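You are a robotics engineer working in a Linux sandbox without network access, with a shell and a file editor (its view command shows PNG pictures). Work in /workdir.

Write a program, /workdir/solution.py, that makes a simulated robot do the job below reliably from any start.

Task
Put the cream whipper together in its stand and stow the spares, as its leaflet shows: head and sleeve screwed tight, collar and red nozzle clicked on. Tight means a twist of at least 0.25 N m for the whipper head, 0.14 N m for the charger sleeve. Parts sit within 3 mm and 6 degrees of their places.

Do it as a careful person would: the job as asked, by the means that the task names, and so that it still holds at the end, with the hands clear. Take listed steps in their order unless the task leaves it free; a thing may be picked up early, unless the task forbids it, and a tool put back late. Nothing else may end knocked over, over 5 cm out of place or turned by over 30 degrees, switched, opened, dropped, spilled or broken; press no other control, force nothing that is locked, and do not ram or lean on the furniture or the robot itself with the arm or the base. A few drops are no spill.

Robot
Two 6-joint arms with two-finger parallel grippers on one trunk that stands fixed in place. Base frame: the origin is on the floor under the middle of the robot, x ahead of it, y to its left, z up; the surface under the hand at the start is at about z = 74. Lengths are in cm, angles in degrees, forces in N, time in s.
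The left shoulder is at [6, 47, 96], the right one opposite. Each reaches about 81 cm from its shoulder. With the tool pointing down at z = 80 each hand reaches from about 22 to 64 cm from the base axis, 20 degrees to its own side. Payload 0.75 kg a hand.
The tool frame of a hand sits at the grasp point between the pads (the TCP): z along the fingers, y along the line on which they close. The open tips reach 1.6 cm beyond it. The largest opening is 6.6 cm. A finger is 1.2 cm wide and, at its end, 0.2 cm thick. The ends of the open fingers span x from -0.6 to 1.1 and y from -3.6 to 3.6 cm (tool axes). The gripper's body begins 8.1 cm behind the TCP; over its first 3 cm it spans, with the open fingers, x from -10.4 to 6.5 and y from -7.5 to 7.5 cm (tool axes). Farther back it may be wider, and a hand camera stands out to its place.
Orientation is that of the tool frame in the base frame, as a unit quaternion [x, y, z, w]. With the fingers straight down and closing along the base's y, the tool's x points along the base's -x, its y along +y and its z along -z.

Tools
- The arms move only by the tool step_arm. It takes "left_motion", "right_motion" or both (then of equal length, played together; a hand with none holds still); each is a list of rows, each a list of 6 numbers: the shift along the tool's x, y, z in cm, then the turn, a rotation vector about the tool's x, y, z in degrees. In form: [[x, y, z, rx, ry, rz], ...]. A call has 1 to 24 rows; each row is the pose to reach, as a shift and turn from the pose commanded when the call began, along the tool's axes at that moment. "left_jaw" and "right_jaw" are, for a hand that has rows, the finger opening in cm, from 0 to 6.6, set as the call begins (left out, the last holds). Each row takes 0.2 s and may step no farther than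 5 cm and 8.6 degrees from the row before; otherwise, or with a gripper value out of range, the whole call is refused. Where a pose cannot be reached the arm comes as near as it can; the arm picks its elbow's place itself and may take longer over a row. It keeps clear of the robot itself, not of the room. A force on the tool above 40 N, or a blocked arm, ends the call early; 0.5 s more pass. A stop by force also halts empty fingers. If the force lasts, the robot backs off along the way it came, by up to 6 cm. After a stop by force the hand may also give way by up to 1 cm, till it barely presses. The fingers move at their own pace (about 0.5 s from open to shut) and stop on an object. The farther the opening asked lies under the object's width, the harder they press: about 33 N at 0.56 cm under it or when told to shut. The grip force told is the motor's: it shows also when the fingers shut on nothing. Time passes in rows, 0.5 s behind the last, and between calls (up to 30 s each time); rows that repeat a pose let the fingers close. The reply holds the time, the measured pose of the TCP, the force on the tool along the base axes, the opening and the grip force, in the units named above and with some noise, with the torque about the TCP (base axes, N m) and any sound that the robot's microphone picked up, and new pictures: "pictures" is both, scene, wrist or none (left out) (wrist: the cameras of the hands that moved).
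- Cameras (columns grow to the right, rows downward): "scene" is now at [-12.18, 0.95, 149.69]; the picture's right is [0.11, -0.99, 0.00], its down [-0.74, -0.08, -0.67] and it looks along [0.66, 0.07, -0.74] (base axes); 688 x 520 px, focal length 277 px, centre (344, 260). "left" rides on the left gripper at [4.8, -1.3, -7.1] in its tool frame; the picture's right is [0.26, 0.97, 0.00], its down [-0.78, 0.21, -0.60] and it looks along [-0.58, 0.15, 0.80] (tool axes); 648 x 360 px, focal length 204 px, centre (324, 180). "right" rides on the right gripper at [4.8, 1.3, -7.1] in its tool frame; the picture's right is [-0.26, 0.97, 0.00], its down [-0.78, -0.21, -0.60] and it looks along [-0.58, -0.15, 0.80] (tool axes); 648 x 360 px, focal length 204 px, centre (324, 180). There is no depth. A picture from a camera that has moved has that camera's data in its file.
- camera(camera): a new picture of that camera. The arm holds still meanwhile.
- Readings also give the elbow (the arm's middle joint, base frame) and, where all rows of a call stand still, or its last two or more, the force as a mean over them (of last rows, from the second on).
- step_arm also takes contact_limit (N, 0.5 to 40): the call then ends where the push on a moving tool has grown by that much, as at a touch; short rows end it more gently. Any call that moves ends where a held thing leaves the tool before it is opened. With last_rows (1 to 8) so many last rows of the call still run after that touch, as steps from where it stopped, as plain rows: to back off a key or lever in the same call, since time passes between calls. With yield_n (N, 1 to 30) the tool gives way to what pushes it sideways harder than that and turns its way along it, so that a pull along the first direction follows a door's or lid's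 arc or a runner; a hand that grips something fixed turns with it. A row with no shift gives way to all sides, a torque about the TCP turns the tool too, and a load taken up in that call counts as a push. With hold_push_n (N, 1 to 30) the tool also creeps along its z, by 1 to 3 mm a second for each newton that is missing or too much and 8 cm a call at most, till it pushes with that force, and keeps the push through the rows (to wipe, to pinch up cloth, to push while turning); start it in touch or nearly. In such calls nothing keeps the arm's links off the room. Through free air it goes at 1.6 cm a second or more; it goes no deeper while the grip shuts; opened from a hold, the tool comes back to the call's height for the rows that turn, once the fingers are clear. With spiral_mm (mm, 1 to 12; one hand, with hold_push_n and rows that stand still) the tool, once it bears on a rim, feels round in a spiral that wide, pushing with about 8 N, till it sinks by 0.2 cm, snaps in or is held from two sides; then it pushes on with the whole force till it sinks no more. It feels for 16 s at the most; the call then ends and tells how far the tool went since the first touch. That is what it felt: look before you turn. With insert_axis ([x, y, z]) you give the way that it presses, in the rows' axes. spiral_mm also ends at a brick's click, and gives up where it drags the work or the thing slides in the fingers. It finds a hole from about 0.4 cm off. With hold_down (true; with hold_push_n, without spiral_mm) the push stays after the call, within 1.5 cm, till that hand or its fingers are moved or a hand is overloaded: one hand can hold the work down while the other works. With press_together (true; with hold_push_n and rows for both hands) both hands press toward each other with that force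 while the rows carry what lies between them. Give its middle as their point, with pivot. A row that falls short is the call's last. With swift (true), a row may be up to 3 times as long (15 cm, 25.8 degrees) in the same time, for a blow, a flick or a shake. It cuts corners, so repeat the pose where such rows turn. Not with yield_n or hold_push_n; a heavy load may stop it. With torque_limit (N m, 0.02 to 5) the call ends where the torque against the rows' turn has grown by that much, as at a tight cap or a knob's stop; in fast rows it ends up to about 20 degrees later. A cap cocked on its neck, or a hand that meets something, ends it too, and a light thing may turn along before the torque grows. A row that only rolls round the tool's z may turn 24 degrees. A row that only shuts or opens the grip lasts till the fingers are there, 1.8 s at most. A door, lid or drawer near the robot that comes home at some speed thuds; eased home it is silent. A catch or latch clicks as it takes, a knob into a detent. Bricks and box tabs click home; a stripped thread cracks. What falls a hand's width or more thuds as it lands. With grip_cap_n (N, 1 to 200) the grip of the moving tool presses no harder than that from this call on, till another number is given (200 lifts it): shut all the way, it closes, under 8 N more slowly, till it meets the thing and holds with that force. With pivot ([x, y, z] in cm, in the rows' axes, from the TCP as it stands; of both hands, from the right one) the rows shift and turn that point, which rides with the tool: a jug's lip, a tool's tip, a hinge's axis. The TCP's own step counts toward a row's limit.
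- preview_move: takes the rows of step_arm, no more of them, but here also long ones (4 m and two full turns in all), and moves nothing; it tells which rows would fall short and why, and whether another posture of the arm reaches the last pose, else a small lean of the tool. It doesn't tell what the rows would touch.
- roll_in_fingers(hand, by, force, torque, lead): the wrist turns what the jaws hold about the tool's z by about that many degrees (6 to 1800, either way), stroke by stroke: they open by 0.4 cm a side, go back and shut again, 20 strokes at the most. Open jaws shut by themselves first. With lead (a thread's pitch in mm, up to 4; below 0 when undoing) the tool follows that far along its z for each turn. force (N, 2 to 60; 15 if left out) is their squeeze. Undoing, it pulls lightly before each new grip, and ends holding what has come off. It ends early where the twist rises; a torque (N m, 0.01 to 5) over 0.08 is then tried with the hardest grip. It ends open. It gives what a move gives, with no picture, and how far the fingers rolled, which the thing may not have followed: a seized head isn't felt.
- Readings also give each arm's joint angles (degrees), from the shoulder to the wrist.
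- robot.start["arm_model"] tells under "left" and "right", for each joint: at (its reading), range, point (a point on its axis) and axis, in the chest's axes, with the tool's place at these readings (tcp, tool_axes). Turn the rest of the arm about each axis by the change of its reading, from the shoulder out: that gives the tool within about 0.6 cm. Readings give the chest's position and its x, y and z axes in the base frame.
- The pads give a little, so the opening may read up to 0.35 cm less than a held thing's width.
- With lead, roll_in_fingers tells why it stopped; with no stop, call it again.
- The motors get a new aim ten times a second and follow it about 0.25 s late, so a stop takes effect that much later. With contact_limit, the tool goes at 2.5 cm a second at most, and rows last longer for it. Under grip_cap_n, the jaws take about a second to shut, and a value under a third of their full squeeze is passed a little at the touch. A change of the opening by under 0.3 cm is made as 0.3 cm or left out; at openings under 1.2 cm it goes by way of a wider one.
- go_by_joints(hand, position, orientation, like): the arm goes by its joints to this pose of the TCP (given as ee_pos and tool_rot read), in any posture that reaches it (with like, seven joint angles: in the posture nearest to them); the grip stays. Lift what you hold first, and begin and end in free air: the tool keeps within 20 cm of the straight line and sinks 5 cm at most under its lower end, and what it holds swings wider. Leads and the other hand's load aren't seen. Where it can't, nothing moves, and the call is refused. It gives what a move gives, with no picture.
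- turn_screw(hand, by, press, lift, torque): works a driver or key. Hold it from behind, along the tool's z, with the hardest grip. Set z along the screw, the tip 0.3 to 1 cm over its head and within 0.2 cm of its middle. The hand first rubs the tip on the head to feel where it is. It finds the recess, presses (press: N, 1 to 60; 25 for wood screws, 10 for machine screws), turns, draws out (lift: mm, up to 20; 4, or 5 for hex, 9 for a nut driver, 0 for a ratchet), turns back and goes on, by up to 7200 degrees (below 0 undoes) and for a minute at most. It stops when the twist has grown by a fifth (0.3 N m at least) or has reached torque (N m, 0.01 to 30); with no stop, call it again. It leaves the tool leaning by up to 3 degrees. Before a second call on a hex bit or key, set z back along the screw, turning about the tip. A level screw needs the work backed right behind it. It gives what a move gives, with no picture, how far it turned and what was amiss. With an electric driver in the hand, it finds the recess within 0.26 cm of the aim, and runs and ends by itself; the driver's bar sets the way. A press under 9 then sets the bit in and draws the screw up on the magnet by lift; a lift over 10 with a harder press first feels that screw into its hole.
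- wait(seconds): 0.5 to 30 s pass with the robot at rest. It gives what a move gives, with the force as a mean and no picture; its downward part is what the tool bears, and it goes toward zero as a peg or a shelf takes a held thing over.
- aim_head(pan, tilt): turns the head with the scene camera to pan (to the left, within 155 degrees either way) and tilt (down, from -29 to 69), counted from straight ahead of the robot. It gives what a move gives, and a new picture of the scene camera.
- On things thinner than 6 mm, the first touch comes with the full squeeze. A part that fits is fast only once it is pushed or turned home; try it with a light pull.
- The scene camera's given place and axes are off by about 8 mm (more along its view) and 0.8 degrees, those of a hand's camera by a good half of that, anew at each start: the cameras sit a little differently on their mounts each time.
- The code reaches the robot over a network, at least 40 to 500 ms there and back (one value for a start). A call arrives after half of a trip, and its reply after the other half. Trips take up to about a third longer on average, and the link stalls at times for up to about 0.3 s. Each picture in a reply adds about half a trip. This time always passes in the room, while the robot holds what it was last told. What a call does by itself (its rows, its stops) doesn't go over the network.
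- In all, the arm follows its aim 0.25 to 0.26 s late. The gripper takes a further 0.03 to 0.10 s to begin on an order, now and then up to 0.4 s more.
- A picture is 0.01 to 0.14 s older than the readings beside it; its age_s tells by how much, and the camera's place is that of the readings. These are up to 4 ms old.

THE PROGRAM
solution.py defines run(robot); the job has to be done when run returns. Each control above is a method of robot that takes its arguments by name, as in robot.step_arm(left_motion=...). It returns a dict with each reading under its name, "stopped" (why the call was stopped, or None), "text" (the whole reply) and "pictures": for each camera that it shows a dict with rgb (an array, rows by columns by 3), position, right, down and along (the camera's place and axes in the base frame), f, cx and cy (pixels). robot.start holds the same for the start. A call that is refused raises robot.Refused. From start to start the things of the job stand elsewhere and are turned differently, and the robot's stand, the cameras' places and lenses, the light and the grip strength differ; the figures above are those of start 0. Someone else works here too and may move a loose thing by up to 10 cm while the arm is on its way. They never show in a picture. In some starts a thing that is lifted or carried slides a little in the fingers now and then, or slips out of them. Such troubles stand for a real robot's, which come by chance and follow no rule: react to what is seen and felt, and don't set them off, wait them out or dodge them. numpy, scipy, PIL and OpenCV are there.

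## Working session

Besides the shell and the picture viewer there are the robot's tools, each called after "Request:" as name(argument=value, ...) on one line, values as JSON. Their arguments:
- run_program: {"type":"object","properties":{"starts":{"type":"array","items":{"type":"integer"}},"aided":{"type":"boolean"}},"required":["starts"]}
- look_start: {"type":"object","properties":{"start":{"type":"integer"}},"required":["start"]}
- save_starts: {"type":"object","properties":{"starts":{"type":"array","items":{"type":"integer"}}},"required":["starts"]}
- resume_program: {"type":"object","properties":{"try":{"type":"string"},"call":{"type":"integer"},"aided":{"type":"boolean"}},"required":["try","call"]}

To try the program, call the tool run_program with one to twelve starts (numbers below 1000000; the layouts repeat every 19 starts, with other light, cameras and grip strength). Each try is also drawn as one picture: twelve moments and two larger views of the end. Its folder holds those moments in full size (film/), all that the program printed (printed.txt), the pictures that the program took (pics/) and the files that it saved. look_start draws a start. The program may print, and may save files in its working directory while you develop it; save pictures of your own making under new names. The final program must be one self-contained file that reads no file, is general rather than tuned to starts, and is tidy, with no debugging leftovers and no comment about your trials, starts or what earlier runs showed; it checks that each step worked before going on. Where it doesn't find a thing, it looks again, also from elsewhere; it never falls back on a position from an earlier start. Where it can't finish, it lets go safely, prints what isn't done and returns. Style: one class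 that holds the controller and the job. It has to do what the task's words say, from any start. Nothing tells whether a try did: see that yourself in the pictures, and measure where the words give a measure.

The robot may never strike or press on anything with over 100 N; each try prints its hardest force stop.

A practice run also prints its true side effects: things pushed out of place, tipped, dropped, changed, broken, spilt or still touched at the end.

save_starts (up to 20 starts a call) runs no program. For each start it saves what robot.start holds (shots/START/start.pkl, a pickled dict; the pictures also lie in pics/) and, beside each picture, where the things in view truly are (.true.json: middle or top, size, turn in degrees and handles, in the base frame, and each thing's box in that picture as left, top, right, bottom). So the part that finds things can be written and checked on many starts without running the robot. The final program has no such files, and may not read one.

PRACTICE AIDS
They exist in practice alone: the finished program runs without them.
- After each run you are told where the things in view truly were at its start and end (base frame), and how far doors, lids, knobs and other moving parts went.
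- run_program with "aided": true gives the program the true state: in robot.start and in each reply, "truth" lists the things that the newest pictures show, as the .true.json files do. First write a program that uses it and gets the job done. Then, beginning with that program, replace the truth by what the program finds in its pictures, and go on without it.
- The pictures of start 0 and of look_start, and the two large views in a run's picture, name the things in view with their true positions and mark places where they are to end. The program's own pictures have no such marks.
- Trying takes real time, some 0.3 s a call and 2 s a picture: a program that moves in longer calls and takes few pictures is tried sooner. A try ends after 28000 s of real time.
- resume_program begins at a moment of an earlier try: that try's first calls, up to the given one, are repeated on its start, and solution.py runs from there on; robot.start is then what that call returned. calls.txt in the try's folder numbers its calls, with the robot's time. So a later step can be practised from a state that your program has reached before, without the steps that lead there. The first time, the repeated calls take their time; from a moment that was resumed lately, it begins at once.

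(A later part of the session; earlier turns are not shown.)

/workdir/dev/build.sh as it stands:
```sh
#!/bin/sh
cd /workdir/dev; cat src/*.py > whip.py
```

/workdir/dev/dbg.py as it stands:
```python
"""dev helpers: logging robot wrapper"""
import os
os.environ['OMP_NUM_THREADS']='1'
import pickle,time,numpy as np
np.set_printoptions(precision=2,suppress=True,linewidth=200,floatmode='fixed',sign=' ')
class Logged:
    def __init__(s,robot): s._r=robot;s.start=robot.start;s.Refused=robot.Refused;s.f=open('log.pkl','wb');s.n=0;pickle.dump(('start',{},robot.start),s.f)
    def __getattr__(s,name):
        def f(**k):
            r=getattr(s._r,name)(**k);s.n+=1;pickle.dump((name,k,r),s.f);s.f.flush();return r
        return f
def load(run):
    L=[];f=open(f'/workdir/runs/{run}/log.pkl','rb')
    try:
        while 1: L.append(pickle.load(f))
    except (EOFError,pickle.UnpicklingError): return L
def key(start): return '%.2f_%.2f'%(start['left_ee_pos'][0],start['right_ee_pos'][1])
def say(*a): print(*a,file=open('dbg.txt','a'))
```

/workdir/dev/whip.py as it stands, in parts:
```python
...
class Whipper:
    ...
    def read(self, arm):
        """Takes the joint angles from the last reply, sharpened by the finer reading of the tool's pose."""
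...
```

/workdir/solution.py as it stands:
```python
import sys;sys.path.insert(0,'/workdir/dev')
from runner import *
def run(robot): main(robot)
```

```bash
cd /workdir; sed -n 1600,1880p dev/whip.py; cat dev/runner.py
```

```text
            for force in range(8, 30, 4):
                if self.snaps == snaps:
                    miss = self.lower(arm, aim, spin, max(miss[2] - 0.3, 0), force, 0.15)
        return miss

    def insert(self, arm, step, views):
        """Brings a held part into its seat, and tells whether it clicked.

        Where it bears on the rim, it is tried again at the likeliest place beside that."""
        host, snaps = self.named(step.host), self.snaps
        spin, view = self.hover(arm, self.seat(step), step.rises)
        if self.is_gone(host, view) or not self.refit(host, [*views, view], 0.3):
            raise RuntimeError(f"the {step.host} has moved")
        seat, rise, shifts = self.seat(step), step.clear, disc(0.6, 0.04)
        belief = prior = (1 + (norm(shifts) / 0.15) ** 2) ** -2.0
        reach = np.exp(-0.5 * (norm(shifts[:, None] - shifts) / 0.1) ** 2)
        for tried in range(16):
            if tried % 4 == 2 and self.has_slid(arm, self.glance(arm)):
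                belief, rise = prior, step.clear
            aim = seat[0] + shifts[(reach @ belief).argmax()], seat[1]
            self.settle(arm, self.holding(aim, arm.grip, spin, rise + 0.35), 0.4 * step.slack, 4)
            miss = self.sink(arm, step, aim, spin, rise)
            if miss[2] < step.caught or self.snaps > snaps:
                if not step.click:
                    self.lower(arm, (aim[0] + miss * [1, 1, 0], aim[1]), spin, max(miss[2] - 0.8, 0), 4)
                return self.snaps > snaps
            belief = belief * np.where(norm((seat[0] + shifts - aim[0] - miss)[:, :2]) < step.slack, 0.15, 1)
            rise = max(step.rim, miss[2])
        raise RuntimeError(f"the {step.kind} doesn't go into its place")

    def best_stance(self, part, grips, rises, opening, rate):
        """The arm, the grip and the costs of its spins that rate best for work on a mounted part."""
        pose = upright(part.pose[0])
        choices = [(arm, grip, costs) for arm in self.arms
                   for *grip, costs in zip(*grips, self.stances(arm, part, pose, grips, rises, opening))]
        arm, grip, costs = min(choices, key=lambda choice: rate(*choice) + abs(self.tilt_of(choice[1])) / 40)
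        if np.isinf(costs.min()):
            raise RuntimeError(f"no hand gets at the {part.kind}")
        return arm, grip, costs

    def press(self, part, step):
        """Presses a part with both fingertips' lower corners, across earlier presses.  Tells whether it is home."""
        height, opening = step.press
        tilts, pose, snaps = np.arange(-50, 51, 10.0), upright(part.pose[0]), self.snaps
        grips = self.grip_at(tilts, height, 1.55)
        grips = grips[0] + np.outer(0.45 * np.sign(tilts), X), grips[1]
        again = 3 * sum(np.cos(np.radians(SPINS - spin)) ** 2 for spin in part.presses)
        arm, grip, costs = self.best_stance(part, grips, (0.4, 2), opening, lambda *choice: (choice[2] + again).min())
        spin = SPINS[(costs + again).argmin()]
        part.presses.append(spin)
        arm.point = grip[0] + height * grip[1][:, 2]
        self.travel(arm, self.joints_for(arm, self.holding(pose, grip, spin, 2.5)))
        self.set_jaw(arm, opening, rows=4)
        self.settle(arm, self.holding(pose, grip, spin, 1.1), 0.08)
        for force in (2, 8, 14, 20, 27):
            if self.snaps == snaps:
                self.slide(arm, self.holding(pose, grip, spin), 0.15, downward(force))
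        sunk = compose(self.tool(arm), grip)[0][2] - pose[0][2] < 0.35
        self.relax(arm)
        self.lift(arm, 2.5)
        return self.snaps > snaps if step.click else sunk and len(part.presses) > 1

    def stroke_of(self, part, arm, grip, costs):
        """The longest run of fairly easy spins, clockwise, through which the wrist turns smoothly."""
        q = self.joints_for(arm, self.holding(upright(part.pose[0]), grip, SPINS))
        easy = np.tile((costs < costs.min() + 2) & (np.abs(q - np.roll(q, 1, 0)).max(1) < 19), 2)
        lengths = [np.append(easy[first:first + 17], False).argmin() for first in range(len(costs))]
        return 10.0 * (np.argmax(lengths) + np.arange(max(lengths)))[::-1]

    def turning(self, arm, part, step, grip, width, spins, press):
        """Takes a new hold of a threaded part, pushes it down and turns it.  Yields the twist at each further spin."""
        seat, thread = self.seat(step), step.thread
        pose = seat[0] + Z * thread.pitch * max(TURNS - part.turned / 360, 0), seat[1]
        part.pose = upright(pose[0], heading(part.pose[1][:, 0]))
        now = compose(self.tool(arm), grip)
        back = np.linspace(spins[0] + 150 - (spins[0] + 150 - heading(now[1][:, 0])) % 360, spins[0], 20)
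        rises = np.r_[now[0][2] - pose[0][2], np.full(20, thread.lift)]
        self.follow(arm, self.pace(arm, self.joints_for(arm, self.holding(pose, grip, np.r_[back[0], back], rises)), 2))
        self.settle(arm, self.holding(pose, grip, spins[0]), *((0.06, 5) if press > 20 else (0.15, 2)))
        self.shut(arm, part, grip, width)
        for start, end in zip(spins, spins[1:]):
            level = np.r_[pose[0][:2], max(self.carried(arm)[0][2], pose[0][2] - 0.6)], pose[1]
            path = self.joints_for(arm, self.holding(level, grip, np.linspace(start, end, 9)))
            pause = np.tile(path[0], (4 * any(downward(press) != arm.push), 1))
            if not self.follow(arm, np.vstack([pause, self.pace(arm, path, 2)]), downward(press)):
                press -= 3
            elif 25 < press < 40 and self.reply[arm.name + "_force"][2] < 27:
                press += 2
            part.turned += start - end
            self.carried(arm)
            yield end, self.twist(arm, pose[0])

    def twist(self, arm, axis):
        """The torque on a hand about an upright axis."""
        lever = (self.tool(arm)[0] - axis) / 100
        return self.reply[arm.name + "_ft_torque"][2] + np.cross(lever, self.reply[arm.name + "_force"])[2]

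    def run_down(self, arm, part, step, grip, stroke, angle):
        """Turns a threaded part by an angle, in strokes that begin where the fingers miss its lever."""
        usual, goal = GRIPS[part.kind], part.turned + angle
        fingers = self.hand_balls(usual.open)[:, :3]
        while part.turned < goal - 1:
            places, rotations = self.holding(upright(part.pose[0]), grip, stroke[:-1])
            gaps = self.distance_to(part, places[:, None] + fingers @ np.swapaxes(rotations, 1, 2), True).min(1)
            first = stroke[np.minimum(gaps, 0.45).argmax()]
            length = min(first - stroke[-1], goal - part.turned)
            spins = np.linspace(first, first - length, 2 + int(length / 45))
            twists = list(self.turning(arm, part, step, grip, usual.width, spins, 15))
            if part.turned < 360 * TURNS:
                part.running += twists
            self.release(arm)

    def tighten(self, arm, part, step, grip, width, spins):
        """Turns a threaded part on in small steps.  Tells whether the twist rose enough above its running twist."""
        wanted, gains, tight = step.thread.twist, [0.0], False
        for spin, twist in self.turning(arm, part, step, grip, width, spins, step.thread.press):
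            nearest = sorted(part.running, key=lambda each: abs(each[0] - spin))[:9]
            gains.append(twist - np.median([running for _, running in nearest]))
            steady = len(gains) > 9 and np.median(gains[-9:]) > wanted
            tight = steady or (gains[-1] > wanted + 0.07 and gains[-2] > wanted)
            if tight:
                break
        self.release(arm)
        return tight

    def screw(self, part, step):
        """Runs a part down its thread and tightens it; the push on it keeps the flask from turning in its cup.

        The head needs more push than a pinch can give.  So it is first turned until its outlet is toward the robot.
        Once pictures show it so, the fingers take it across its inlet and outlet and stand on its top.
        Tells whether the part is tight."""
        usual, thread, tilts = GRIPS[part.kind], step.thread, np.arange(-60, 61, 10.0)
        self.forget(part, part.pose[0])
        try:
            arm, grip, costs = self.best_stance(
                part, self.grip_at(tilts, *usual.pinches[0]), (0.3, thread.lift + 0.5), None,
                lambda *choice: choice[2].min() + 20 / (len(self.stroke_of(part, *choice)) + 0.1))
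        finally:
            self.things.append(part)
        stroke = self.stroke_of(part, arm, grip, costs)
        angle, first, hold = 360 * TURNS - 40 - part.turned, stroke[0], (grip, usual.width)
        if thread.across:
            yaw, first = min(((spin + side, spin) for spin in stroke[:max(len(stroke) - 7, 1)] for side in (90, -90)),
                             key=lambda each: abs((each[0] + 150) % 360 - 180))
            least = angle + 70 if angle > -65 else -15
            angle = least + (heading(part.pose[1][:, 0]) - yaw - least) % 360
            hold = None
            if least < 0 and angle < 15:
                angle, first, tilt = 0, first + angle + 6, self.tilt_of(grip)
                hold = self.grip_at(tilt, thread.across[0] + abs(tilt) / 130, 1.6), thread.across[1]
        self.set_jaw(arm, usual.open)
        self.travel(arm, self.joints_for(arm, self.holding(upright(part.pose[0]), grip, stroke[0], 3.5)))
        self.run_down(arm, part, step, grip, stroke, angle)
        last = min(stroke[-1], first - 30)
        tight = bool(hold) and self.tighten(arm, part, step, *hold, np.arange(first, last - 1, -5))
        self.lift(arm, 3.5)
        return tight

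    # ------------------------------------------------------------ the job
    def size_up(self, part, step):
        """Plans for a part from pictures that are taken close to it by the hand that is to fetch it."""
        views = self.inspect(self.nearest_arm(part.pose[0]), part)
        way = self.plan(part, step)
        if np.isfinite(way.cost) and way.arm is not views[0].arm:
            views = self.close_ups(way.arm, part, self.middle(part))
            if not self.refit(part, views, 0.8):
                raise RuntimeError(f"the {part.kind} has moved")
        way.views = views
        return way

    def bring(self, step):
        """Fetches the part for a step, by way of the table where one grip won't do, and puts it in."""
        for _ in range(8):
            self.keep_track()
            parts = [part for part in self.loose() if part.kind == step.kind] or [self.search(step.kind)]
            part = parts[0] if len(parts) == 1 else min(parts, key=lambda each: self.plan(each, step).cost)
            way = self.size_up(part, step)
            if np.isinf(way.cost):
                way = self.size_up(self.hindrance(part), None)
            if np.isinf(way.cost):
                break
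            views = None if way.stopover else self.inspect_seat(way.arm, step)
            if self.keep_track():
                continue
            self.pick(way)
            if way.stopover:
                self.set_down(way.arm, way.stopover)
                continue
            part.fast = self.insert(way.arm, step, views) or not (step.press or step.thread)
            part.host, part.pose = self.named(step.host), upright(self.seat(step)[0], heading(part.pose[1][:, 0]))
            part.step, part.turned, part.running, part.presses = step, 0.0, [], []
            self.leave(way.arm, part)
            return part
        raise RuntimeError(f"no hand gets the {step.kind} to its place")

    def is_home(self, part, step):
        """Whether pictures from close by show a part in its seat.  For the head, they also tell just how it sits."""
        arm, place = max(self.arms, key=lambda each: np.abs(each.q - PARKED).max()), self.seat(step)[0]
        views = self.close_ups(arm, part, place + 0.75 * part.shape.height * Z)
        poses = [upright(place, yaw) for yaw in self.yaws(part.shape, 0, 0.5)]
        shifts = np.vstack([disc(0.7, 0.07) + rise * Z for rise in np.arange(-0.3, 0.8, 0.1)])
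        shown = self.best_of(part, views, poses, shifts, 0) > step.score
        if shown and part.shape.knobs:
            self.fit(part, views, [0.2, 0.2, 0.1, 0, 0, 5])
            part.host.pose = part.host.pose[0] + (part.pose[0] - place) * [1, 1, 0], part.host.pose[1]
        part.pose = self.seat(step)[0], part.pose[1]
        return shown and not self.is_off_colour(part, views)

    def do(self, step):
        part = next((thing for thing in self.things if thing.host and thing.step is step), None) or self.bring(step)
        for _ in range(6):
            if not self.is_home(part, step) or self.thud:
                self.retrieve(part, step)
            if part.fast:
                return
            part.fast = (self.screw if step.thread else self.press)(part, step)
        raise RuntimeError(f"the {part.kind} doesn't become fast")

    def retrieve(self, part, step):
        """Looks for a part that may have left its seat.  If it lies nowhere else, it is there after all."""
        self.forget(part, part.pose[0])
        self.thud = False
        try:
            self.search(part.kind, part.pose[0][2] + part.shape.height - TABLE)
        except LookupError:
            self.things.append(part)
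        else:
            raise RuntimeError(f"the {part.kind} didn't stay in its place")

    def recover(self):
        """Gets both hands empty and clear after something went wrong."""
        for arm in self.arms:
            if arm.held and not arm.held.host:
                self.lift(arm, 4)
                stops = [(self.stances(arm, arm.held, pose, arm.grip, (0.3, 3)).min() + shaky + rank / 3, pose)
                         for rank, spot in enumerate(self.free_spots(arm.held))
                         for pose, shaky in self.stopovers(arm.held, spot)]
                self.set_down(arm, min(stops, key=lambda stop: stop[0])[1])
            elif self.clearance(arm, arm.q)[0] < 2:
                arm.width = 0
                self.release(arm)
                self.lift(arm, 4)

    def persist(self, action, *arguments):
        """Tries something again and again, from a safe state each time."""
        for attempt in range(7):
            try:
                if attempt:
                    self.recover()
                return action(*arguments)
            except (RuntimeError, ValueError) as trouble:
                print(f"Trouble: {trouble}.")
        raise LookupError("no attempt succeeds")

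    def withdraw(self):
        self.recover()
        for arm in sorted(self.arms, key=lambda each: -np.abs(each.q - PARKED).max()):
            self.park(arm)

    def work(self):
        """Does the leaflet's steps in their order, and takes the hands away whatever comes of it."""
        steps = list(STEPS)
        try:
            self.persist(self.take_stock)
            while steps:
                self.persist(self.do, steps[0])
                steps.pop(0)
        except LookupError as reason:
            undone = ", ".join(f"{step.kind} on {step.host}" for step in steps)
            print(f"Stopping, because {reason}. Not done: {undone}.")
        finally:
            with suppress(LookupError):
                self.persist(self.withdraw)


def run(robot):
    Whipper(robot).work()
"""dev harness: logs, checkpoints, truth comparison"""
from dbg import *
from whip import *
import whip,json,traceback,resource
NM={'brown bottle':'cacao','yellow bottle':'banana','blue bottle':'curacao','clear bottle':'rum','charger':'cream charger'}
for i,st in enumerate(STEPS): st.number=i
def number(): return int(os.getcwd().split('start')[-1].split('_')[0])
def things_of(r):
    t=r.get('truth',[]);return t['things'] if isinstance(t,dict) else t
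def true_mid(t):
    p=np.array(t['centre'],float);R=about(Z,t['yaw'])@about(Y,t['tilt'])
    if 'head' in t['name']: p=p-R[:,1]*.93
    if 'nozzle' in t['name']: p=p+R[:,2]*.185
    return p
def brief(x):
    if isinstance(x,Record): return getattr(x,'kind',None) or getattr(x,'name',None) or ('cost %.1f %s tilt %d spin %d stop %s'%(x.cost,x.arm.name,round(turn_of(x.grip[1]@DOWN)[1]),x.spin,x.stopover and (x.stopover[0],x.stopover[1][:,2])) if hasattr(x,'stopover') else 'rec')
    if isinstance(x,(bool,np.bool_,str,int,type(None))): return str(x)
    if isinstance(x,float): return '%.2f'%x
    if isinstance(x,np.ndarray) and x.size<7: return str(x)
    return '.'
class Dev(Whipper):
    depth=0;base=0;npic=0
    def no(s): return s.base+s.robot.n
    def log(s,*a): say('%4d %4.0f'%(s.no(),s.reply['t'])+'  '*s.depth,*a)
    def call(s,c,**k):
        r=super().call(c,**k)
        extra=[l[:200] for l in r['text'].split('\n') if not l.startswith(('t:','left_','right_','chest','head pan')) and 'joints allow' not in l and 'stops so far' not in l]
        if c=='step_arm' and (extra or r['stopped']): s.log('   !!',r['stopped'] or '',*extra)
        return r
    def look(s,arm=None):
        v=super().look(arm);v.truth=s.truth=things_of(s.robot.last);v.no=s.no()
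        v.things=[(t.kind,t.pose) for t in s.things];v.held=[(a.held.kind,a.grip,compose(s.tool(a),a.grip)) for a in s.arms if a.held];v.why=[f.name for f in traceback.extract_stack() if f.name not in('f',)][-6:-1]
        pickle.dump(v,open('views.pkl','ab'))
        for a in s.arms:
            if a.held: s.versus(Record(kind=a.held.kind,shape=a.held.shape,pose=compose(s.tool(a),a.grip)),'held')
        return v
    def versus(s,t,tag='',truth=None):
        c=[x for x in (truth or getattr(s,'truth',[])) if NM.get(t.kind,t.kind) in x['name']];m=s.middle(t);tilt=angle_between(t.pose[1][:,2],Z)
        yaw=heading(t.pose[1][:,2 if 20<tilt<160 else 0]);txt=''
        if c: x=min(c,key=lambda x:norm(true_mid(x)-m));txt='true-belief %s yaw %.0f tilt %.0f'%(true_mid(x)-m,x['yaw'],x['tilt'])
        s.log('   =',tag,t.kind,m,'yaw %.0f tilt %.0f'%(yaw,tilt),txt)
    def peek(s,*things,cam='scene'):
        if 'truth' in s.robot.start:
            T=things_of(s.robot.camera(camera=cam))
            for t in things: s.versus(t,'PEEK',T)
    def save(s,name):
        pickle.dump({k:v for k,v in s.__dict__.items() if k not in('robot','reply')}|dict(base=s.no()),open('ck_%s.pkl'%name,'wb'));s.log('CHECKPOINT',name,'cpu %.0f'%time.process_time(),'mem %d'%(resource.getrusage(0).ru_maxrss/1e3))
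    def take_stock(s):
        if s.base: return
        s.alltruth=[];super().take_stock()
        T=[t for v in views('.') for t in v.truth]+things_of(s.robot.start)
        for t in s.things[1:]: s.versus(t,'%.2f'%getattr(t,'score',0),T)
    def do(s,step):
        if step.number<getattr(s,'at_step',0): return
        if step.number>OPT.get('last',99): raise SystemExit
        s.at_step=step.number
        if not os.path.exists('ck_%d.pkl'%step.number): s.save(step.number)
        try: super().do(step)
        except RuntimeError as e: s.log('TROUBLE',e);raise
        s.peek(next(t for t in s.things if t.host and t.step is step),s.named(step.host))
    def refit(s,t,V,r):
        p=t.pose[0];ok=super().refit(t,V,r);s.versus(t,'refit %s moved %s'%(ok,t.pose[0]-p));return ok
    def inspect(s,a,t):
        V=super().inspect(a,t);s.versus(t,'inspected');return V
    def best_of(s,t,V,poses,shifts,*k):
        r=super().best_of(t,V,poses,shifts,*k);s.scores=getattr(s,'scores',[])[-2:]+[round(float(r),2)];s.last_best=t.pose[0];return r
    def has_slid(s,a,v):
        g=a.grip;r=super().has_slid(a,v);s.log('   slid?',a.held.kind,s.scores,r and (a.grip[0]-g[0],turn_of(a.grip[1]@g[1].T)));return r
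    def match(s,t,V,sh):
        r=super().match(t,V,sh);s.last_match=(r.max(),sh[r.argmax()]);return r
    def is_home(s,p,st):
        b=p.pose;r=super().is_home(p,st);s.log('   home %.2f of %.2f'%(s.scores[-1],KINDS[p.kind].score),s.last_best-s.seat(st)[0])
        if p.shape.knobs: s.versus(p,'moved %s yaw was %.0f'%(p.pose[0]-b[0],heading(b[1][:,0])))
        return r
    def mouth_signs(s,p,V):
        r=super().mouth_signs(p,V);s.log('   mouth',np.round(r,2));return r
    def twist(s,a,x):
        v=super().twist(a,x);s.tw=getattr(s,'tw',[])+['%.0f'%(100*v)];return v
    def release(s,a,*k):
        if getattr(s,'tw',0): s.log('   z %.2f'%(s.carried(a)[0][2] if a.held else 0),'jaw',a.opening,'twists',*s.tw);s.tw=[]
        return super().release(a,*k)
    def hover(s,a,pose,rises):
        f=OPT.get('drop',{}).get(number(),{}).pop(s.at_step,None)
        if f is None: return super().hover(a,pose,rises)
        spin=SPINS[s.stances(a,a.held,pose,a.grip,rises).argmin()]
        P=s.pace(a,s.route(a,s.joints_for(a,s.holding(pose,a.grip,spin,rises[-1]))),3.5)
        s.follow(a,P[:max(1,int(f*len(P)))]);t=a.held;s.log('DEV DROP',t.kind,s.carried(a)[0]);a.held=None
        s.set_jaw(a,a.opening+.8);s.set_jaw(a,0);s.forget(t,s.tool(a)[0]);s.call('wait',seconds=2);s.peek(t)
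        raise RuntimeError('dev drop')
def traced(name):
    g=getattr(Dev,name)
    def f(s,*a,**k):
        quiet=name in('lower','shut','is_gone','plan','has_slid')
        if not quiet: s.log(name,*map(brief,a))
        s.depth+=1
        try: r=g(s,*a,**k)
        finally: s.depth-=1
        if name in('lower','shut'): s.log(name,*map(brief,a),'->',brief(r),'F',s.reply[a[0].name+'_force'],'jaw',a[0].opening)
        elif name in('plan','is_home','tighten','press') or quiet and r: s.log(name,*map(brief,a),'->',brief(r))
        return r
    setattr(Dev,name,f)
for n in 'pick insert press screw set_down search recover lower shut is_gone plan inspect_seat has_slid is_home tighten run_down retrieve hindrance'.split():
    if hasattr(Dev,n): traced(n)
def views(run):
    L=[];f=open((run if run=='.' else f'/workdir/runs/{run}')+'/views.pkl','rb')
    try:
        while 1: L.append(pickle.load(f))
    except (EOFError,pickle.UnpicklingError): return L
class Light:
    def __init__(s,robot): s._r=robot;s.start=robot.start;s.Refused=robot.Refused;s.f=open('log.pkl','wb');s.n=0;pickle.dump(('start',{},robot.start),s.f)
    def __getattr__(s,name):
        def f(**k):
            r=s.last=getattr(s._r,name)(**k);s.n+=1;pickle.dump((name,k,{a:b for a,b in r.items() if a!='pictures'}),s.f);s.f.flush();return r
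        return f
OPT={}
def main(robot,cls=Dev,**opt):
    OPT.update(opt);w=cls(Light(robot))
    if robot.start['t']>1:
        run,name=opt['resume'][number()];w.__dict__.update(pickle.load(open(f'/workdir/runs/{run}/ck_{name}.pkl','rb')));w.depth=0
        for t in w.things:
            if t.kind in KINDS: t.shape=KINDS[t.kind].shape
            if t.host: t.step=min((x for x in STEPS if x.kind==t.kind),key=lambda x:norm(w.seat(x)[0]-t.pose[0]))
        for a in w.arms: a.cast=getattr(a,'cast',np.array([0,.1,-.22]))
    try: w.work()
    except SystemExit: pass
    except Exception: say(traceback.format_exc())
    w.save('end')
```

```bash
cd /workdir; sh dev/build.sh; cp solution.py dev/stub.py; cp dev/whip.py solution.py; ./py -c "import ast;ast.parse(open('/workdir/solution.py').read());print('ok')" 2>&1 | tail -1; grep -n "open(\|pickle\|/workdir\|truth" solution.py; df -h /workdir | tail -1; du -sh runs
```

```text
ok
/dev/vda        252G  2.9G   79G   4% /
1.2G	runs
```

Request:
run_program(starts=[100,101,102,103,104,105], aided=false)

```text
start 100: the program ran to its end; ended at 1626 s after 778 calls; force stops 0; side effects: none; picture: runs/042_start100/film.png
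truly, at the start (base frame, cm): whipper stand middle [51.3, 6.3, 76.3], turned -91.0 degrees; whipper flask middle [49.7, 25.1, 79.7], turned 136.0 degrees; neck seal middle [34.4, 18.4, 74.5], turned -25.0 degrees; valve pin middle [33.5, -8.4, 74.8], turned -167.0 degrees; white nozzle middle [54.2, -12.8, 75.1], turned 19.0 degrees; blue nozzle middle [40.0, -2.3, 75.1], turned -151.0 degrees; cream charger middle [42.5, 13.0, 77.2], turned -144.0 degrees; cream charger middle [44.7, -13.5, 77.2], turned -81.0 degrees; cream charger middle [27.0, -11.5, 77.2], turned -134.0 degrees; cream charger middle [65.1, -20.3, 78.2], turned 111.0 degrees; whipper head middle [36.1, 34.2, 76.6], turned -138.0 degrees; valve collar middle [31.0, 11.0, 75.0], turned 70.0 degrees; red nozzle middle [33.3, -27.9, 74.8], turned 84.0 degrees; charger sleeve middle [38.5, -15.6, 75.5], turned -96.0 degrees; cacao liqueur bottle middle [44.0, -36.0, 82.0], turned -90.0 degrees; white rum bottle middle [53.0, -36.0, 82.0], turned -90.0 degrees
truly, at the end (base frame, cm): whipper stand middle [51.3, 6.4, 76.3], turned -91.0 degrees; whipper flask middle [51.3, 12.9, 81.1], turned -89.0 degrees; white nozzle middle [48.6, 3.9, 76.5], turned -2.0 degrees; blue nozzle middle [48.5, -1.1, 76.5], turned -121.0 degrees; cream charger middle [53.7, 1.2, 78.6], turned -21.0 degrees; cream charger middle [53.8, 5.3, 78.6], turned 156.0 degrees; cream charger middle [53.6, -2.7, 78.7], turned -169.0 degrees; whipper head middle [51.1, 13.7, 88.2], turned 12.0 degrees; valve collar middle [49.6, 12.5, 89.6], turned 168.0 degrees; red nozzle middle [49.6, 12.5, 91.4], turned -124.0 degrees; charger sleeve middle [52.7, 13.2, 92.4], turned -179.0 degrees; brass jigger middle [34.0, -44.5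, 77.7], turned -90.0 degrees; blue curacao bottle middle [44.0, -44.5, 82.0], turned -90.0 degrees; cacao liqueur bottle middle [44.0, -36.0, 82.0], turned -90.0 degrees; banana liqueur bottle middle [53.0, -44.5, 82.0], turned -90.0 degrees; white rum bottle middle [53.0, -36.0, 82.0], turned -90.0 degrees

start 101: the program ran to its end; ended at 1690 s after 774 calls; force stops 0; side effects: none; picture: runs/042_start101/film.png
truly, at the start (base frame, cm): whipper stand middle [43.1, 5.8, 76.3], turned -89.0 degrees; whipper flask middle [51.8, 23.1, 79.7], turned -45.0 degrees; neck seal middle [54.3, 35.1, 74.5], turned -72.0 degrees; valve pin middle [37.3, -26.4, 74.8], turned -51.0 degrees; white nozzle middle [50.1, -14.1, 75.1], turned -60.0 degrees; blue nozzle middle [40.8, 20.4, 75.1], turned 19.0 degrees; cream charger middle [54.9, -14.8, 77.2], turned -107.0 degrees; cream charger middle [32.7, -30.9, 77.2], turned 142.0 degrees; cream charger middle [52.2, 10.7, 77.2], turned -130.0 degrees; cream charger middle [30.8, -20.8, 78.2], turned 110.0 degrees; whipper head middle [32.1, 28.4, 76.6], turned 11.0 degrees; valve collar middle [42.1, 29.2, 75.0], turned -83.0 degrees; red nozzle middle [32.9, 14.7, 74.8], turned -167.0 degrees; charger sleeve middle [33.0, -7.5, 75.5], turned -119.0 degrees; cacao liqueur bottle middle [44.0, -36.0, 82.0], turned -90.0 degrees; charger block middle [41.4, -20.7, 76.0], turned -89.0 degrees
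truly, at the end (base frame, cm): whipper stand middle [43.0, 5.8, 76.3], turned -89.0 degrees; whipper flask middle [42.8, 12.3, 81.1], turned 84.0 degrees; white nozzle middle [40.4, 3.2, 76.5], turned 10.0 degrees; blue nozzle middle [40.5, -1.8, 76.5], turned 90.0 degrees; cream charger middle [45.6, 4.8, 78.6], turned -16.0 degrees; cream charger middle [45.8, -3.1, 78.6], turned -98.0 degrees; cream charger middle [45.7, 0.8, 78.6], turned -10.0 degrees; whipper head middle [42.8, 13.2, 88.2], turned 1.0 degrees; valve collar middle [41.1, 12.3, 89.6], turned 173.0 degrees; red nozzle middle [41.1, 12.3, 91.4], turned 174.0 degrees; charger sleeve middle [44.3, 12.4, 92.4], turned 173.0 degrees; brass jigger middle [34.0, -44.5, 77.7], turned -90.0 degrees; blue curacao bottle middle [44.0, -44.5, 82.0], turned -90.0 degrees; cacao liqueur bottle middle [44.0, -36.0, 82.0], turned -90.0 degrees; banana liqueur bottle middle [53.0, -44.5, 82.0], turned -90.0 degrees; white rum bottle middle [53.0, -36.0, 82.0], turned -90.0 degrees

start 102: the program ran to its end; ended at 2032 s after 918 calls; force stops 0; side effects: none; picture: runs/042_start102/film.png
truly, at the start (base frame, cm): whipper stand middle [51.3, 11.3, 76.3], turned 77.0 degrees; whipper flask middle [58.2, 35.0, 79.7], turned -18.0 degrees; neck seal middle [39.1, 8.4, 74.5], turned 8.0 degrees; valve pin middle [63.9, -22.8, 74.8], turned -84.0 degrees; white nozzle middle [56.3, -11.5, 75.1], turned -61.0 degrees; blue nozzle middle [46.3, 38.6, 75.1], turned 127.0 degrees; cream charger middle [39.1, -26.1, 77.2], turned 89.0 degrees; cream charger middle [56.8, -17.6, 77.2], turned -174.0 degrees; cream charger middle [54.9, -28.7, 77.2], turned -36.0 degrees; cream charger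 middle [60.7, -5.1, 77.2], turned 81.0 degrees; whipper head middle [46.4, 29.9, 76.6], turned -5.0 degrees; valve collar middle [51.3, -4.0, 75.0], turned 167.0 degrees; red nozzle middle [49.3, -27.7, 74.8], turned -141.0 degrees; charger sleeve middle [40.9, -13.2, 75.5], turned -152.0 degrees; cacao liqueur bottle middle [49.0, -36.0, 82.0], turned -90.0 degrees; charger block middle [49.0, -22.0, 76.0], turned -90.0 degrees
truly, at the end (base frame, cm): whipper stand middle [51.3, 11.3, 76.3], turned 77.0 degrees; whipper flask middle [49.7, 4.9, 81.1], turned 124.0 degrees; white nozzle middle [54.3, 13.2, 76.5], turned 19.0 degrees; blue nozzle middle [55.5, 18.0, 76.5], turned -143.0 degrees; cream charger middle [48.9, 12.8, 78.6], turned 166.0 degrees; cream charger middle [49.8, 16.8, 78.6], turned 34.0 degrees; cream charger middle [50.8, 20.6, 78.6], turned 80.0 degrees; whipper head middle [49.3, 5.7, 88.2], turned 29.0 degrees; valve collar middle [48.2, 4.1, 89.6], turned -138.0 degrees; red nozzle middle [48.2, 4.1, 91.4], turned 149.0 degrees; charger sleeve middle [51.0, 5.6, 92.4], turned -171.0 degrees; brass jigger middle [39.0, -44.5, 77.7], turned -90.0 degrees; blue curacao bottle middle [49.0, -44.5, 82.0], turned -90.0 degrees; cacao liqueur bottle middle [49.0, -36.0, 82.0], turned -90.0 degrees; banana liqueur bottle middle [58.0, -44.5, 82.0], turned -90.0 degrees; dust cover middle [38.0, -74.5, 77.0], turned -90.0 degrees

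start 103: the program ran to its end; ended at 1917 s after 831 calls; force stops 0; side effects: none; picture: runs/042_start103/film.png
truly, at the start (base frame, cm): whipper stand middle [49.6, 9.8, 76.3], turned -95.0 degrees; whipper flask middle [34.1, 14.9, 79.7], turned -163.0 degrees; neck seal middle [33.7, 38.2, 74.5], turned 52.0 degrees; valve pin middle [42.3, -7.6, 74.8], turned -98.0 degrees; white nozzle middle [49.8, 29.4, 75.1], turned 138.0 degrees; blue nozzle middle [41.1, 10.2, 75.1], turned 94.0 degrees; cream charger middle [55.4, -25.3, 74.9], turned 180.0 degrees; cream charger middle [70.6, -15.9, 77.2], turned 74.0 degrees; cream charger middle [38.3, -4.0, 77.2], turned 34.0 degrees; cream charger middle [34.8, -10.5, 77.2], turned -114.0 degrees; whipper head middle [36.9, 26.7, 76.6], turned -33.0 degrees; valve collar middle [36.5, 5.0, 75.0], turned -33.0 degrees; red nozzle middle [28.9, 22.1, 74.8], turned -46.0 degrees; charger sleeve middle [49.2, -9.6, 75.5], turned 98.0 degrees; cacao liqueur bottle middle [44.0, -31.0, 82.0], turned -90.0 degrees; charger block middle [45.7, -20.1, 76.0], turned -86.0 degrees
truly, at the end (base frame, cm): whipper stand middle [49.6, 9.8, 76.3], turned -95.0 degrees; whipper flask middle [50.0, 16.3, 81.1], turned 167.0 degrees; white nozzle middle [46.8, 7.6, 76.5], turned -72.0 degrees; blue nozzle middle [46.4, 2.6, 76.5], turned 74.0 degrees; cream charger middle [51.5, 0.6, 78.6], turned -38.0 degrees; cream charger middle [51.8, 4.6, 78.6], turned 133.0 degrees; cream charger middle [52.1, 8.6, 78.6], turned 6.0 degrees; whipper head middle [50.0, 17.2, 88.2], turned 4.0 degrees; valve collar middle [48.3, 16.2, 89.6], turned -175.0 degrees; red nozzle middle [48.3, 16.2, 91.4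], turned -176.0 degrees; charger sleeve middle [51.5, 16.4, 92.4], turned -152.0 degrees; brass jigger middle [34.0, -39.5, 77.7], turned -90.0 degrees; blue curacao bottle middle [44.0, -39.5, 82.0], turned -90.0 degrees; cacao liqueur bottle middle [44.0, -31.0, 82.0], turned -90.0 degrees; dust cover middle [33.0, -69.5, 77.0], turned -90.0 degrees; banana liqueur bottle middle [53.0, -39.5, 82.0], turned -90.0 degrees

start 104: the program ran to its end; ended at 1738 s after 809 calls; force stops 0; side effects: none; picture: runs/042_start104/film.png
truly, at the start (base frame, cm): whipper stand middle [43.5, 4.3, 76.3], turned 83.0 degrees; whipper flask middle [32.9, 24.0, 79.7], turned -89.0 degrees; neck seal middle [40.9, 22.3, 74.5], turned -103.0 degrees; valve pin middle [40.2, -21.5, 74.8], turned -117.0 degrees; white nozzle middle [26.3, -4.4, 75.1], turned -163.0 degrees; blue nozzle middle [25.9, 18.4, 75.1], turned 157.0 degrees; cream charger middle [32.9, 15.7, 77.2], turned 147.0 degrees; cream charger middle [33.0, -28.3, 77.2], turned -100.0 degrees; cream charger middle [63.5, -23.3, 77.2], turned 24.0 degrees; cream charger middle [27.7, 4.3, 77.2], turned 114.0 degrees; whipper head middle [41.2, 42.1, 76.6], turned -5.0 degrees; valve collar middle [46.1, 30.4, 75.0], turned 15.0 degrees; red nozzle middle [47.2, 20.4, 74.8], turned -115.0 degrees; charger sleeve middle [51.3, -24.8, 75.5], turned -171.0 degrees; charger block middle [43.6, -15.3, 76.0], turned -85.0 degrees; cacao liqueur bottle middle [39.0, -31.0, 82.0], turned -90.0 degrees
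truly, at the end (base frame, cm): whipper stand middle [43.5, 4.3, 76.3], turned 83.0 degrees; whipper flask middle [42.6, -2.2, 81.1], turned 6.0 degrees; white nozzle middle [46.5, 6.3, 76.5], turned -83.0 degrees; blue nozzle middle [47.1, 11.4, 76.5], turned -93.0 degrees; cream charger middle [41.1, 5.6, 78.6], turned 167.0 degrees; cream charger middle [42.1, 13.5, 78.6], turned -40.0 degrees; cream charger middle [41.7, 9.5, 78.6], turned 147.0 degrees; whipper head middle [42.7, -1.3, 88.2], turned -5.0 degrees; valve collar middle [40.9, -2.0, 89.6], turned 134.0 degrees; red nozzle middle [40.9, -2.0, 91.4], turned 128.0 degrees; charger sleeve middle [44.1, -2.3, 92.4], turned 171.0 degrees; blue curacao bottle middle [39.0, -39.5, 82.0], turned -90.0 degrees; brass jigger middle [29.0, -39.5, 77.7], turned -90.0 degrees; cacao liqueur bottle middle [39.0, -31.0, 82.0], turned -90.0 degrees; banana liqueur bottle middle [48.0, -39.5, 82.0], turned -90.0 degrees; white rum bottle middle [48.0, -31.0, 82.0], turned -90.0 degrees

start 105: the program ran to its end; ended at 1937 s after 837 calls; force stops 0; side effects: none; picture: runs/042_start105/film.png
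truly, at the start (base frame, cm): whipper stand middle [50.0, 15.5, 76.3], turned -90.0 degrees; whipper flask middle [49.3, 36.4, 79.7], turned 116.0 degrees; neck seal middle [38.4, 16.2, 74.5], turned 72.0 degrees; white nozzle middle [37.3, -6.0, 75.1], turned 140.0 degrees; blue nozzle middle [41.6, 6.4, 75.1], turned 67.0 degrees; cream charger middle [50.9, -4.7, 77.2], turned -140.0 degrees; cream charger middle [42.5, 0.5, 77.2], turned -147.0 degrees; cream charger middle [50.8, -19.1, 77.2], turned -59.0 degrees; cream charger middle [36.5, -0.5, 77.2], turned 160.0 degrees; whipper head middle [53.0, 47.2, 76.6], turned 127.0 degrees; valve collar middle [41.2, 38.6, 75.0], turned -158.0 degrees; red nozzle middle [45.6, -3.6, 74.8], turned -18.0 degrees; charger sleeve middle [30.4, 0.3, 75.5], turned 53.0 degrees; cacao liqueur bottle middle [44.0, -26.0, 82.0], turned -90.0 degrees; charger block middle [44.0, -12.0, 76.0], turned -90.0 degrees; whipper leaflet middle [69.4, 15.5, 87.3], turned -90.0 degrees
truly, at the end (base frame, cm): whipper stand middle [50.0, 15.5, 76.3], turned -90.0 degrees; whipper flask middle [50.0, 22.1, 81.1], turned 169.0 degrees; white nozzle middle [47.3, 13.0, 76.5], turned -170.0 degrees; blue nozzle middle [47.4, 8.1, 76.5], turned 68.0 degrees; cream charger middle [52.5, 10.5, 78.6], turned -79.0 degrees; cream charger middle [52.6, 14.6, 78.6], turned -97.0 degrees; cream charger middle [52.6, 6.5, 78.6], turned 41.0 degrees; whipper head middle [50.0, 23.0, 88.2], turned 4.0 degrees; valve collar middle [48.3, 22.0, 89.6], turned -160.0 degrees; red nozzle middle [48.3, 22.0, 91.4], turned -152.0 degrees; charger sleeve middle [51.5, 22.2, 92.4], turned 75.0 degrees; brass jigger middle [34.0, -34.5, 77.7],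 turned -90.0 degrees; blue curacao bottle middle [44.0, -34.5, 82.0], turned -90.0 degrees; dust cover middle [33.0, -64.5, 77.0], turned -90.0 degrees; cacao liqueur bottle middle [44.0, -26.0, 82.0], turned -90.0 degrees; dust cover middle [33.0, -71.3, 77.0], turned -90.0 degrees
Trouble: the flask isn't where it was.
```

View /workdir/runs/042_start105/film.png

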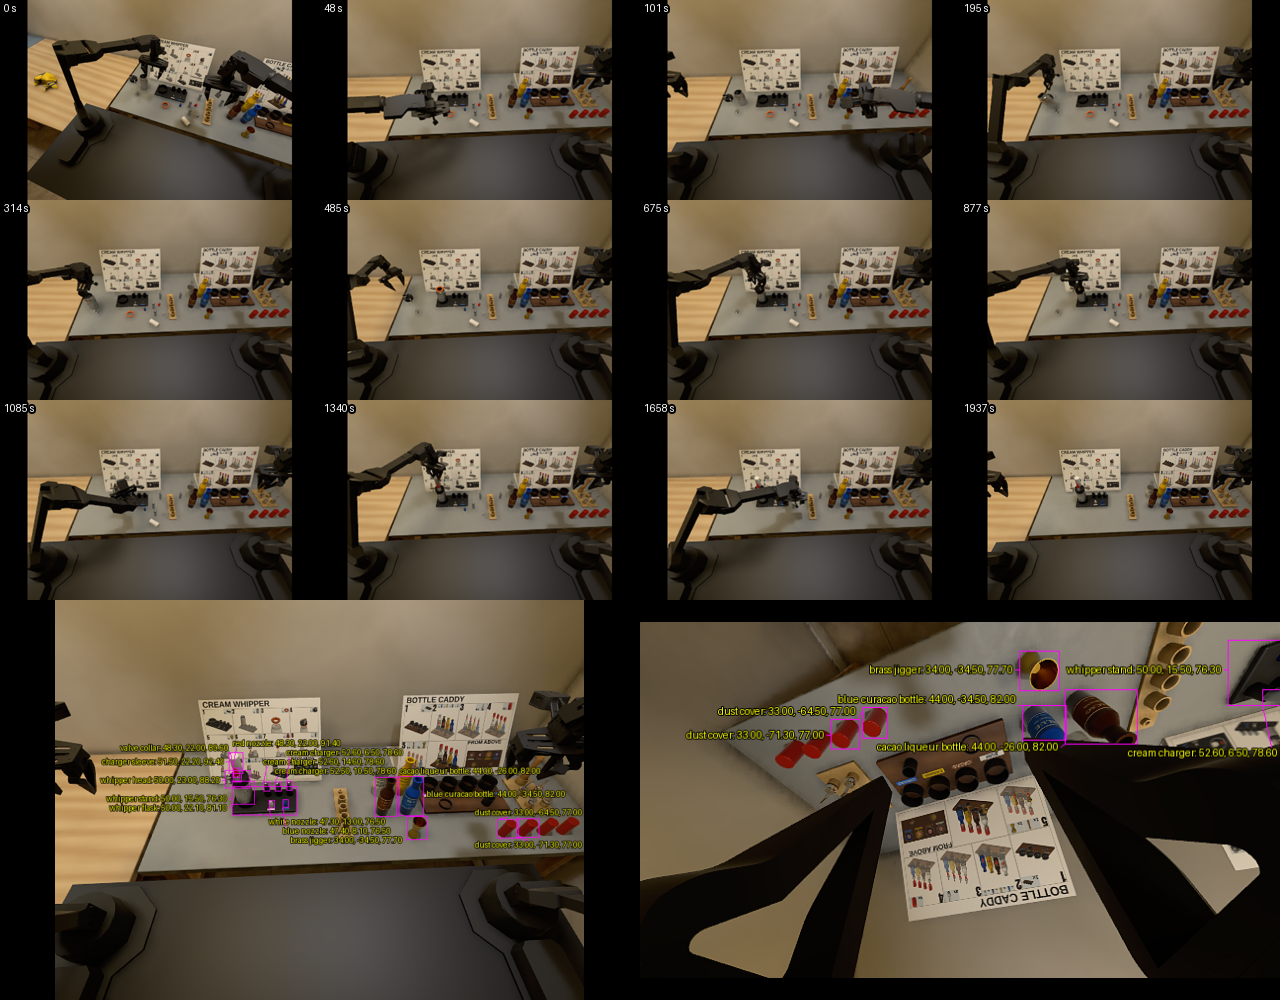

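```bash
cd /workdir; ls runs/042_start105 runs/042_start105/film; for r in runs/042_*; do echo $r; cat $r/printed.txt; done; cat dev/judge.py; tail -5 runs/042_start105/calls.txt | cut -c1-300
```

```text
runs/042_start105:
calls.txt
film
film.png
pics
printed.txt
solution.py

runs/042_start105/film:
00_0s.png
01_48s.png
02_101s.png
03_195s.png
04_314s.png
05_485s.png
06_675s.png
07_877s.png
08_1085s.png
09_1340s.png
10_1658s.png
11_1937s.png
runs/042_start100
runs/042_start101
runs/042_start102
runs/042_start103
runs/042_start104
runs/042_start105
Trouble: the flask isn't where it was.
"""true end state of aided runs against the seats"""
from off import *
for run in runs(*sys.argv[1:]):
    L=load(run);txt=run;seen={}
    for n,(c,k,r) in enumerate(L):
        T=things_of(r)
        for st in STEPS:
            h=true_of(T,st.host)
            if h is None: continue
            R=about(Z,h['yaw']);foot=true_mid(h)-Z*{'stand':2.3,'flask':5.75,'head':2.6}[st.host];goal=foot+R@st.seat+Z*shape(st.kind).height/2
            t=true_of(T,st.kind,goal)
            if t is not None and norm(true_mid(t)-goal)<2.5: seen[st.number]=(true_mid(t)-goal,t['tilt'])
    for st in STEPS: txt+=' %s '%st.kind[:3]+('%.1f/%.1f/%d'%(10*norm(seen[st.number][0][:2]),10*seen[st.number][0][2],seen[st.number][1]) if st.number in seen else '--')
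    print(txt,[ (n,l) for n,(c,k,r) in enumerate(L) for l in r['text'].split('\n') if 'heard' in l])
833 1923.7 s camera
834 1929.4 s step_arm
835 1929.7 s camera
836 1935.5 s step_arm
837 1937.1 s step_arm
```

```bash
cd /workdir; cat dev/tw.py; ./py dev/tw.py 041 2>&1 | cut -c1-260 | head -40; grep -n -A3 "tighten" runs/041_start97/dbg.txt | cut -c1-250 | head -40
```

```text
"""head tightening: gains and pushes"""
from off import *
import re
for run in runs(*sys.argv[1:]):
    T=open(f'/workdir/runs/{run}/dbg.txt').read().split('\n')
    a=[int(l.split()[0]) for l in T if re.search(r'tighten \w+ head',l)]
    if len(a)<2 or not os.path.exists(f'/workdir/runs/{run}/ck_3.pkl'): continue
    w=world(run,3);h=w.named('head');L=load(run);hand=[l.split()[3] for l in T if re.search(r'tighten \w+ head',l)][-1]
    tw=[l for l in T if 'twists' in l and int(l.split()[0])<=a[-1]]
    F=[L[n][2][hand+'_force'][2] for n in range(a[-2],a[-1]) if L[n][0]=='step_arm' and L[n][2][hand+'_force'][2]>15]
    R=[t for _,t in h.running]
    print(run,hand,'run %.0f'%(100*np.median(R)),'|',tw[-3].split('twists')[1],tw[-2].split('twists')[1],'|',tw[-1].split('twists')[1],'F',np.int32(F))
041_start84 left run 15 |  10 12 15 17  32 33 |  41 53 F [ 23  24]
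041_start87 left run 12 |  25 25 31 23  28 26 26 |  31 33 31 36 34 39 35 42 44 F [ 23  27  28  28  29  29  30  28  28]
041_start89 left run 18 |  23 31 33 46  36 25 27 |  47 48 F [ 25  31]
041_start90 left run 18 |  40 35 34 29  29 31 |  41 38 47 61 F [ 23  24  32  29]
041_start94 left run 17 |  35 33 34 30  31 |  46 37 44 51 F [ 24  28  27  29]
041_start97 left run 14 |  35 33 22  33 |  52 63 F [ 26  29]
115: 288  651   tighten left head head . 5.11 .
116- 291  659     shut left head . 5.11 -> None F [0.3, 1.1, 0.7] jaw 4.96
117- 293  663        z 85.23 jaw 4.96 twists 52 63
118: 295  666   tighten left head head . 5.11 . -> True
119- 296  668 is_home head head
120- 302  680      home 0.68 of 0.55 [ 0.03  0.02 -0.10]
121- 302  680      = moved [ 0.03 -0.21  0.53] yaw was 23 head [ 47.95   8.86  88.36] yaw 25 tilt 0 true-belief [-0.37 -0.21 -0.16] yaw 24 tilt 0
--
306: 676 1490   tighten left sleeve sleeve . 3.10 .
307- 678 1495     shut left sleeve . 3.10 -> None F [1.6, -1.2, 0.6] jaw 2.95
308- 683 1502        z 89.32 jaw 2.95 twists 18 22 30 31 39
309: 685 1504   tighten left sleeve sleeve . 3.10 . -> True
310- 686 1507 is_home sleeve sleeve
311- 692 1517      home 0.71 of 0.55 [-0.07  0.07  0.10]
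312- 692 1517 is_home sleeve sleeve -> True
```

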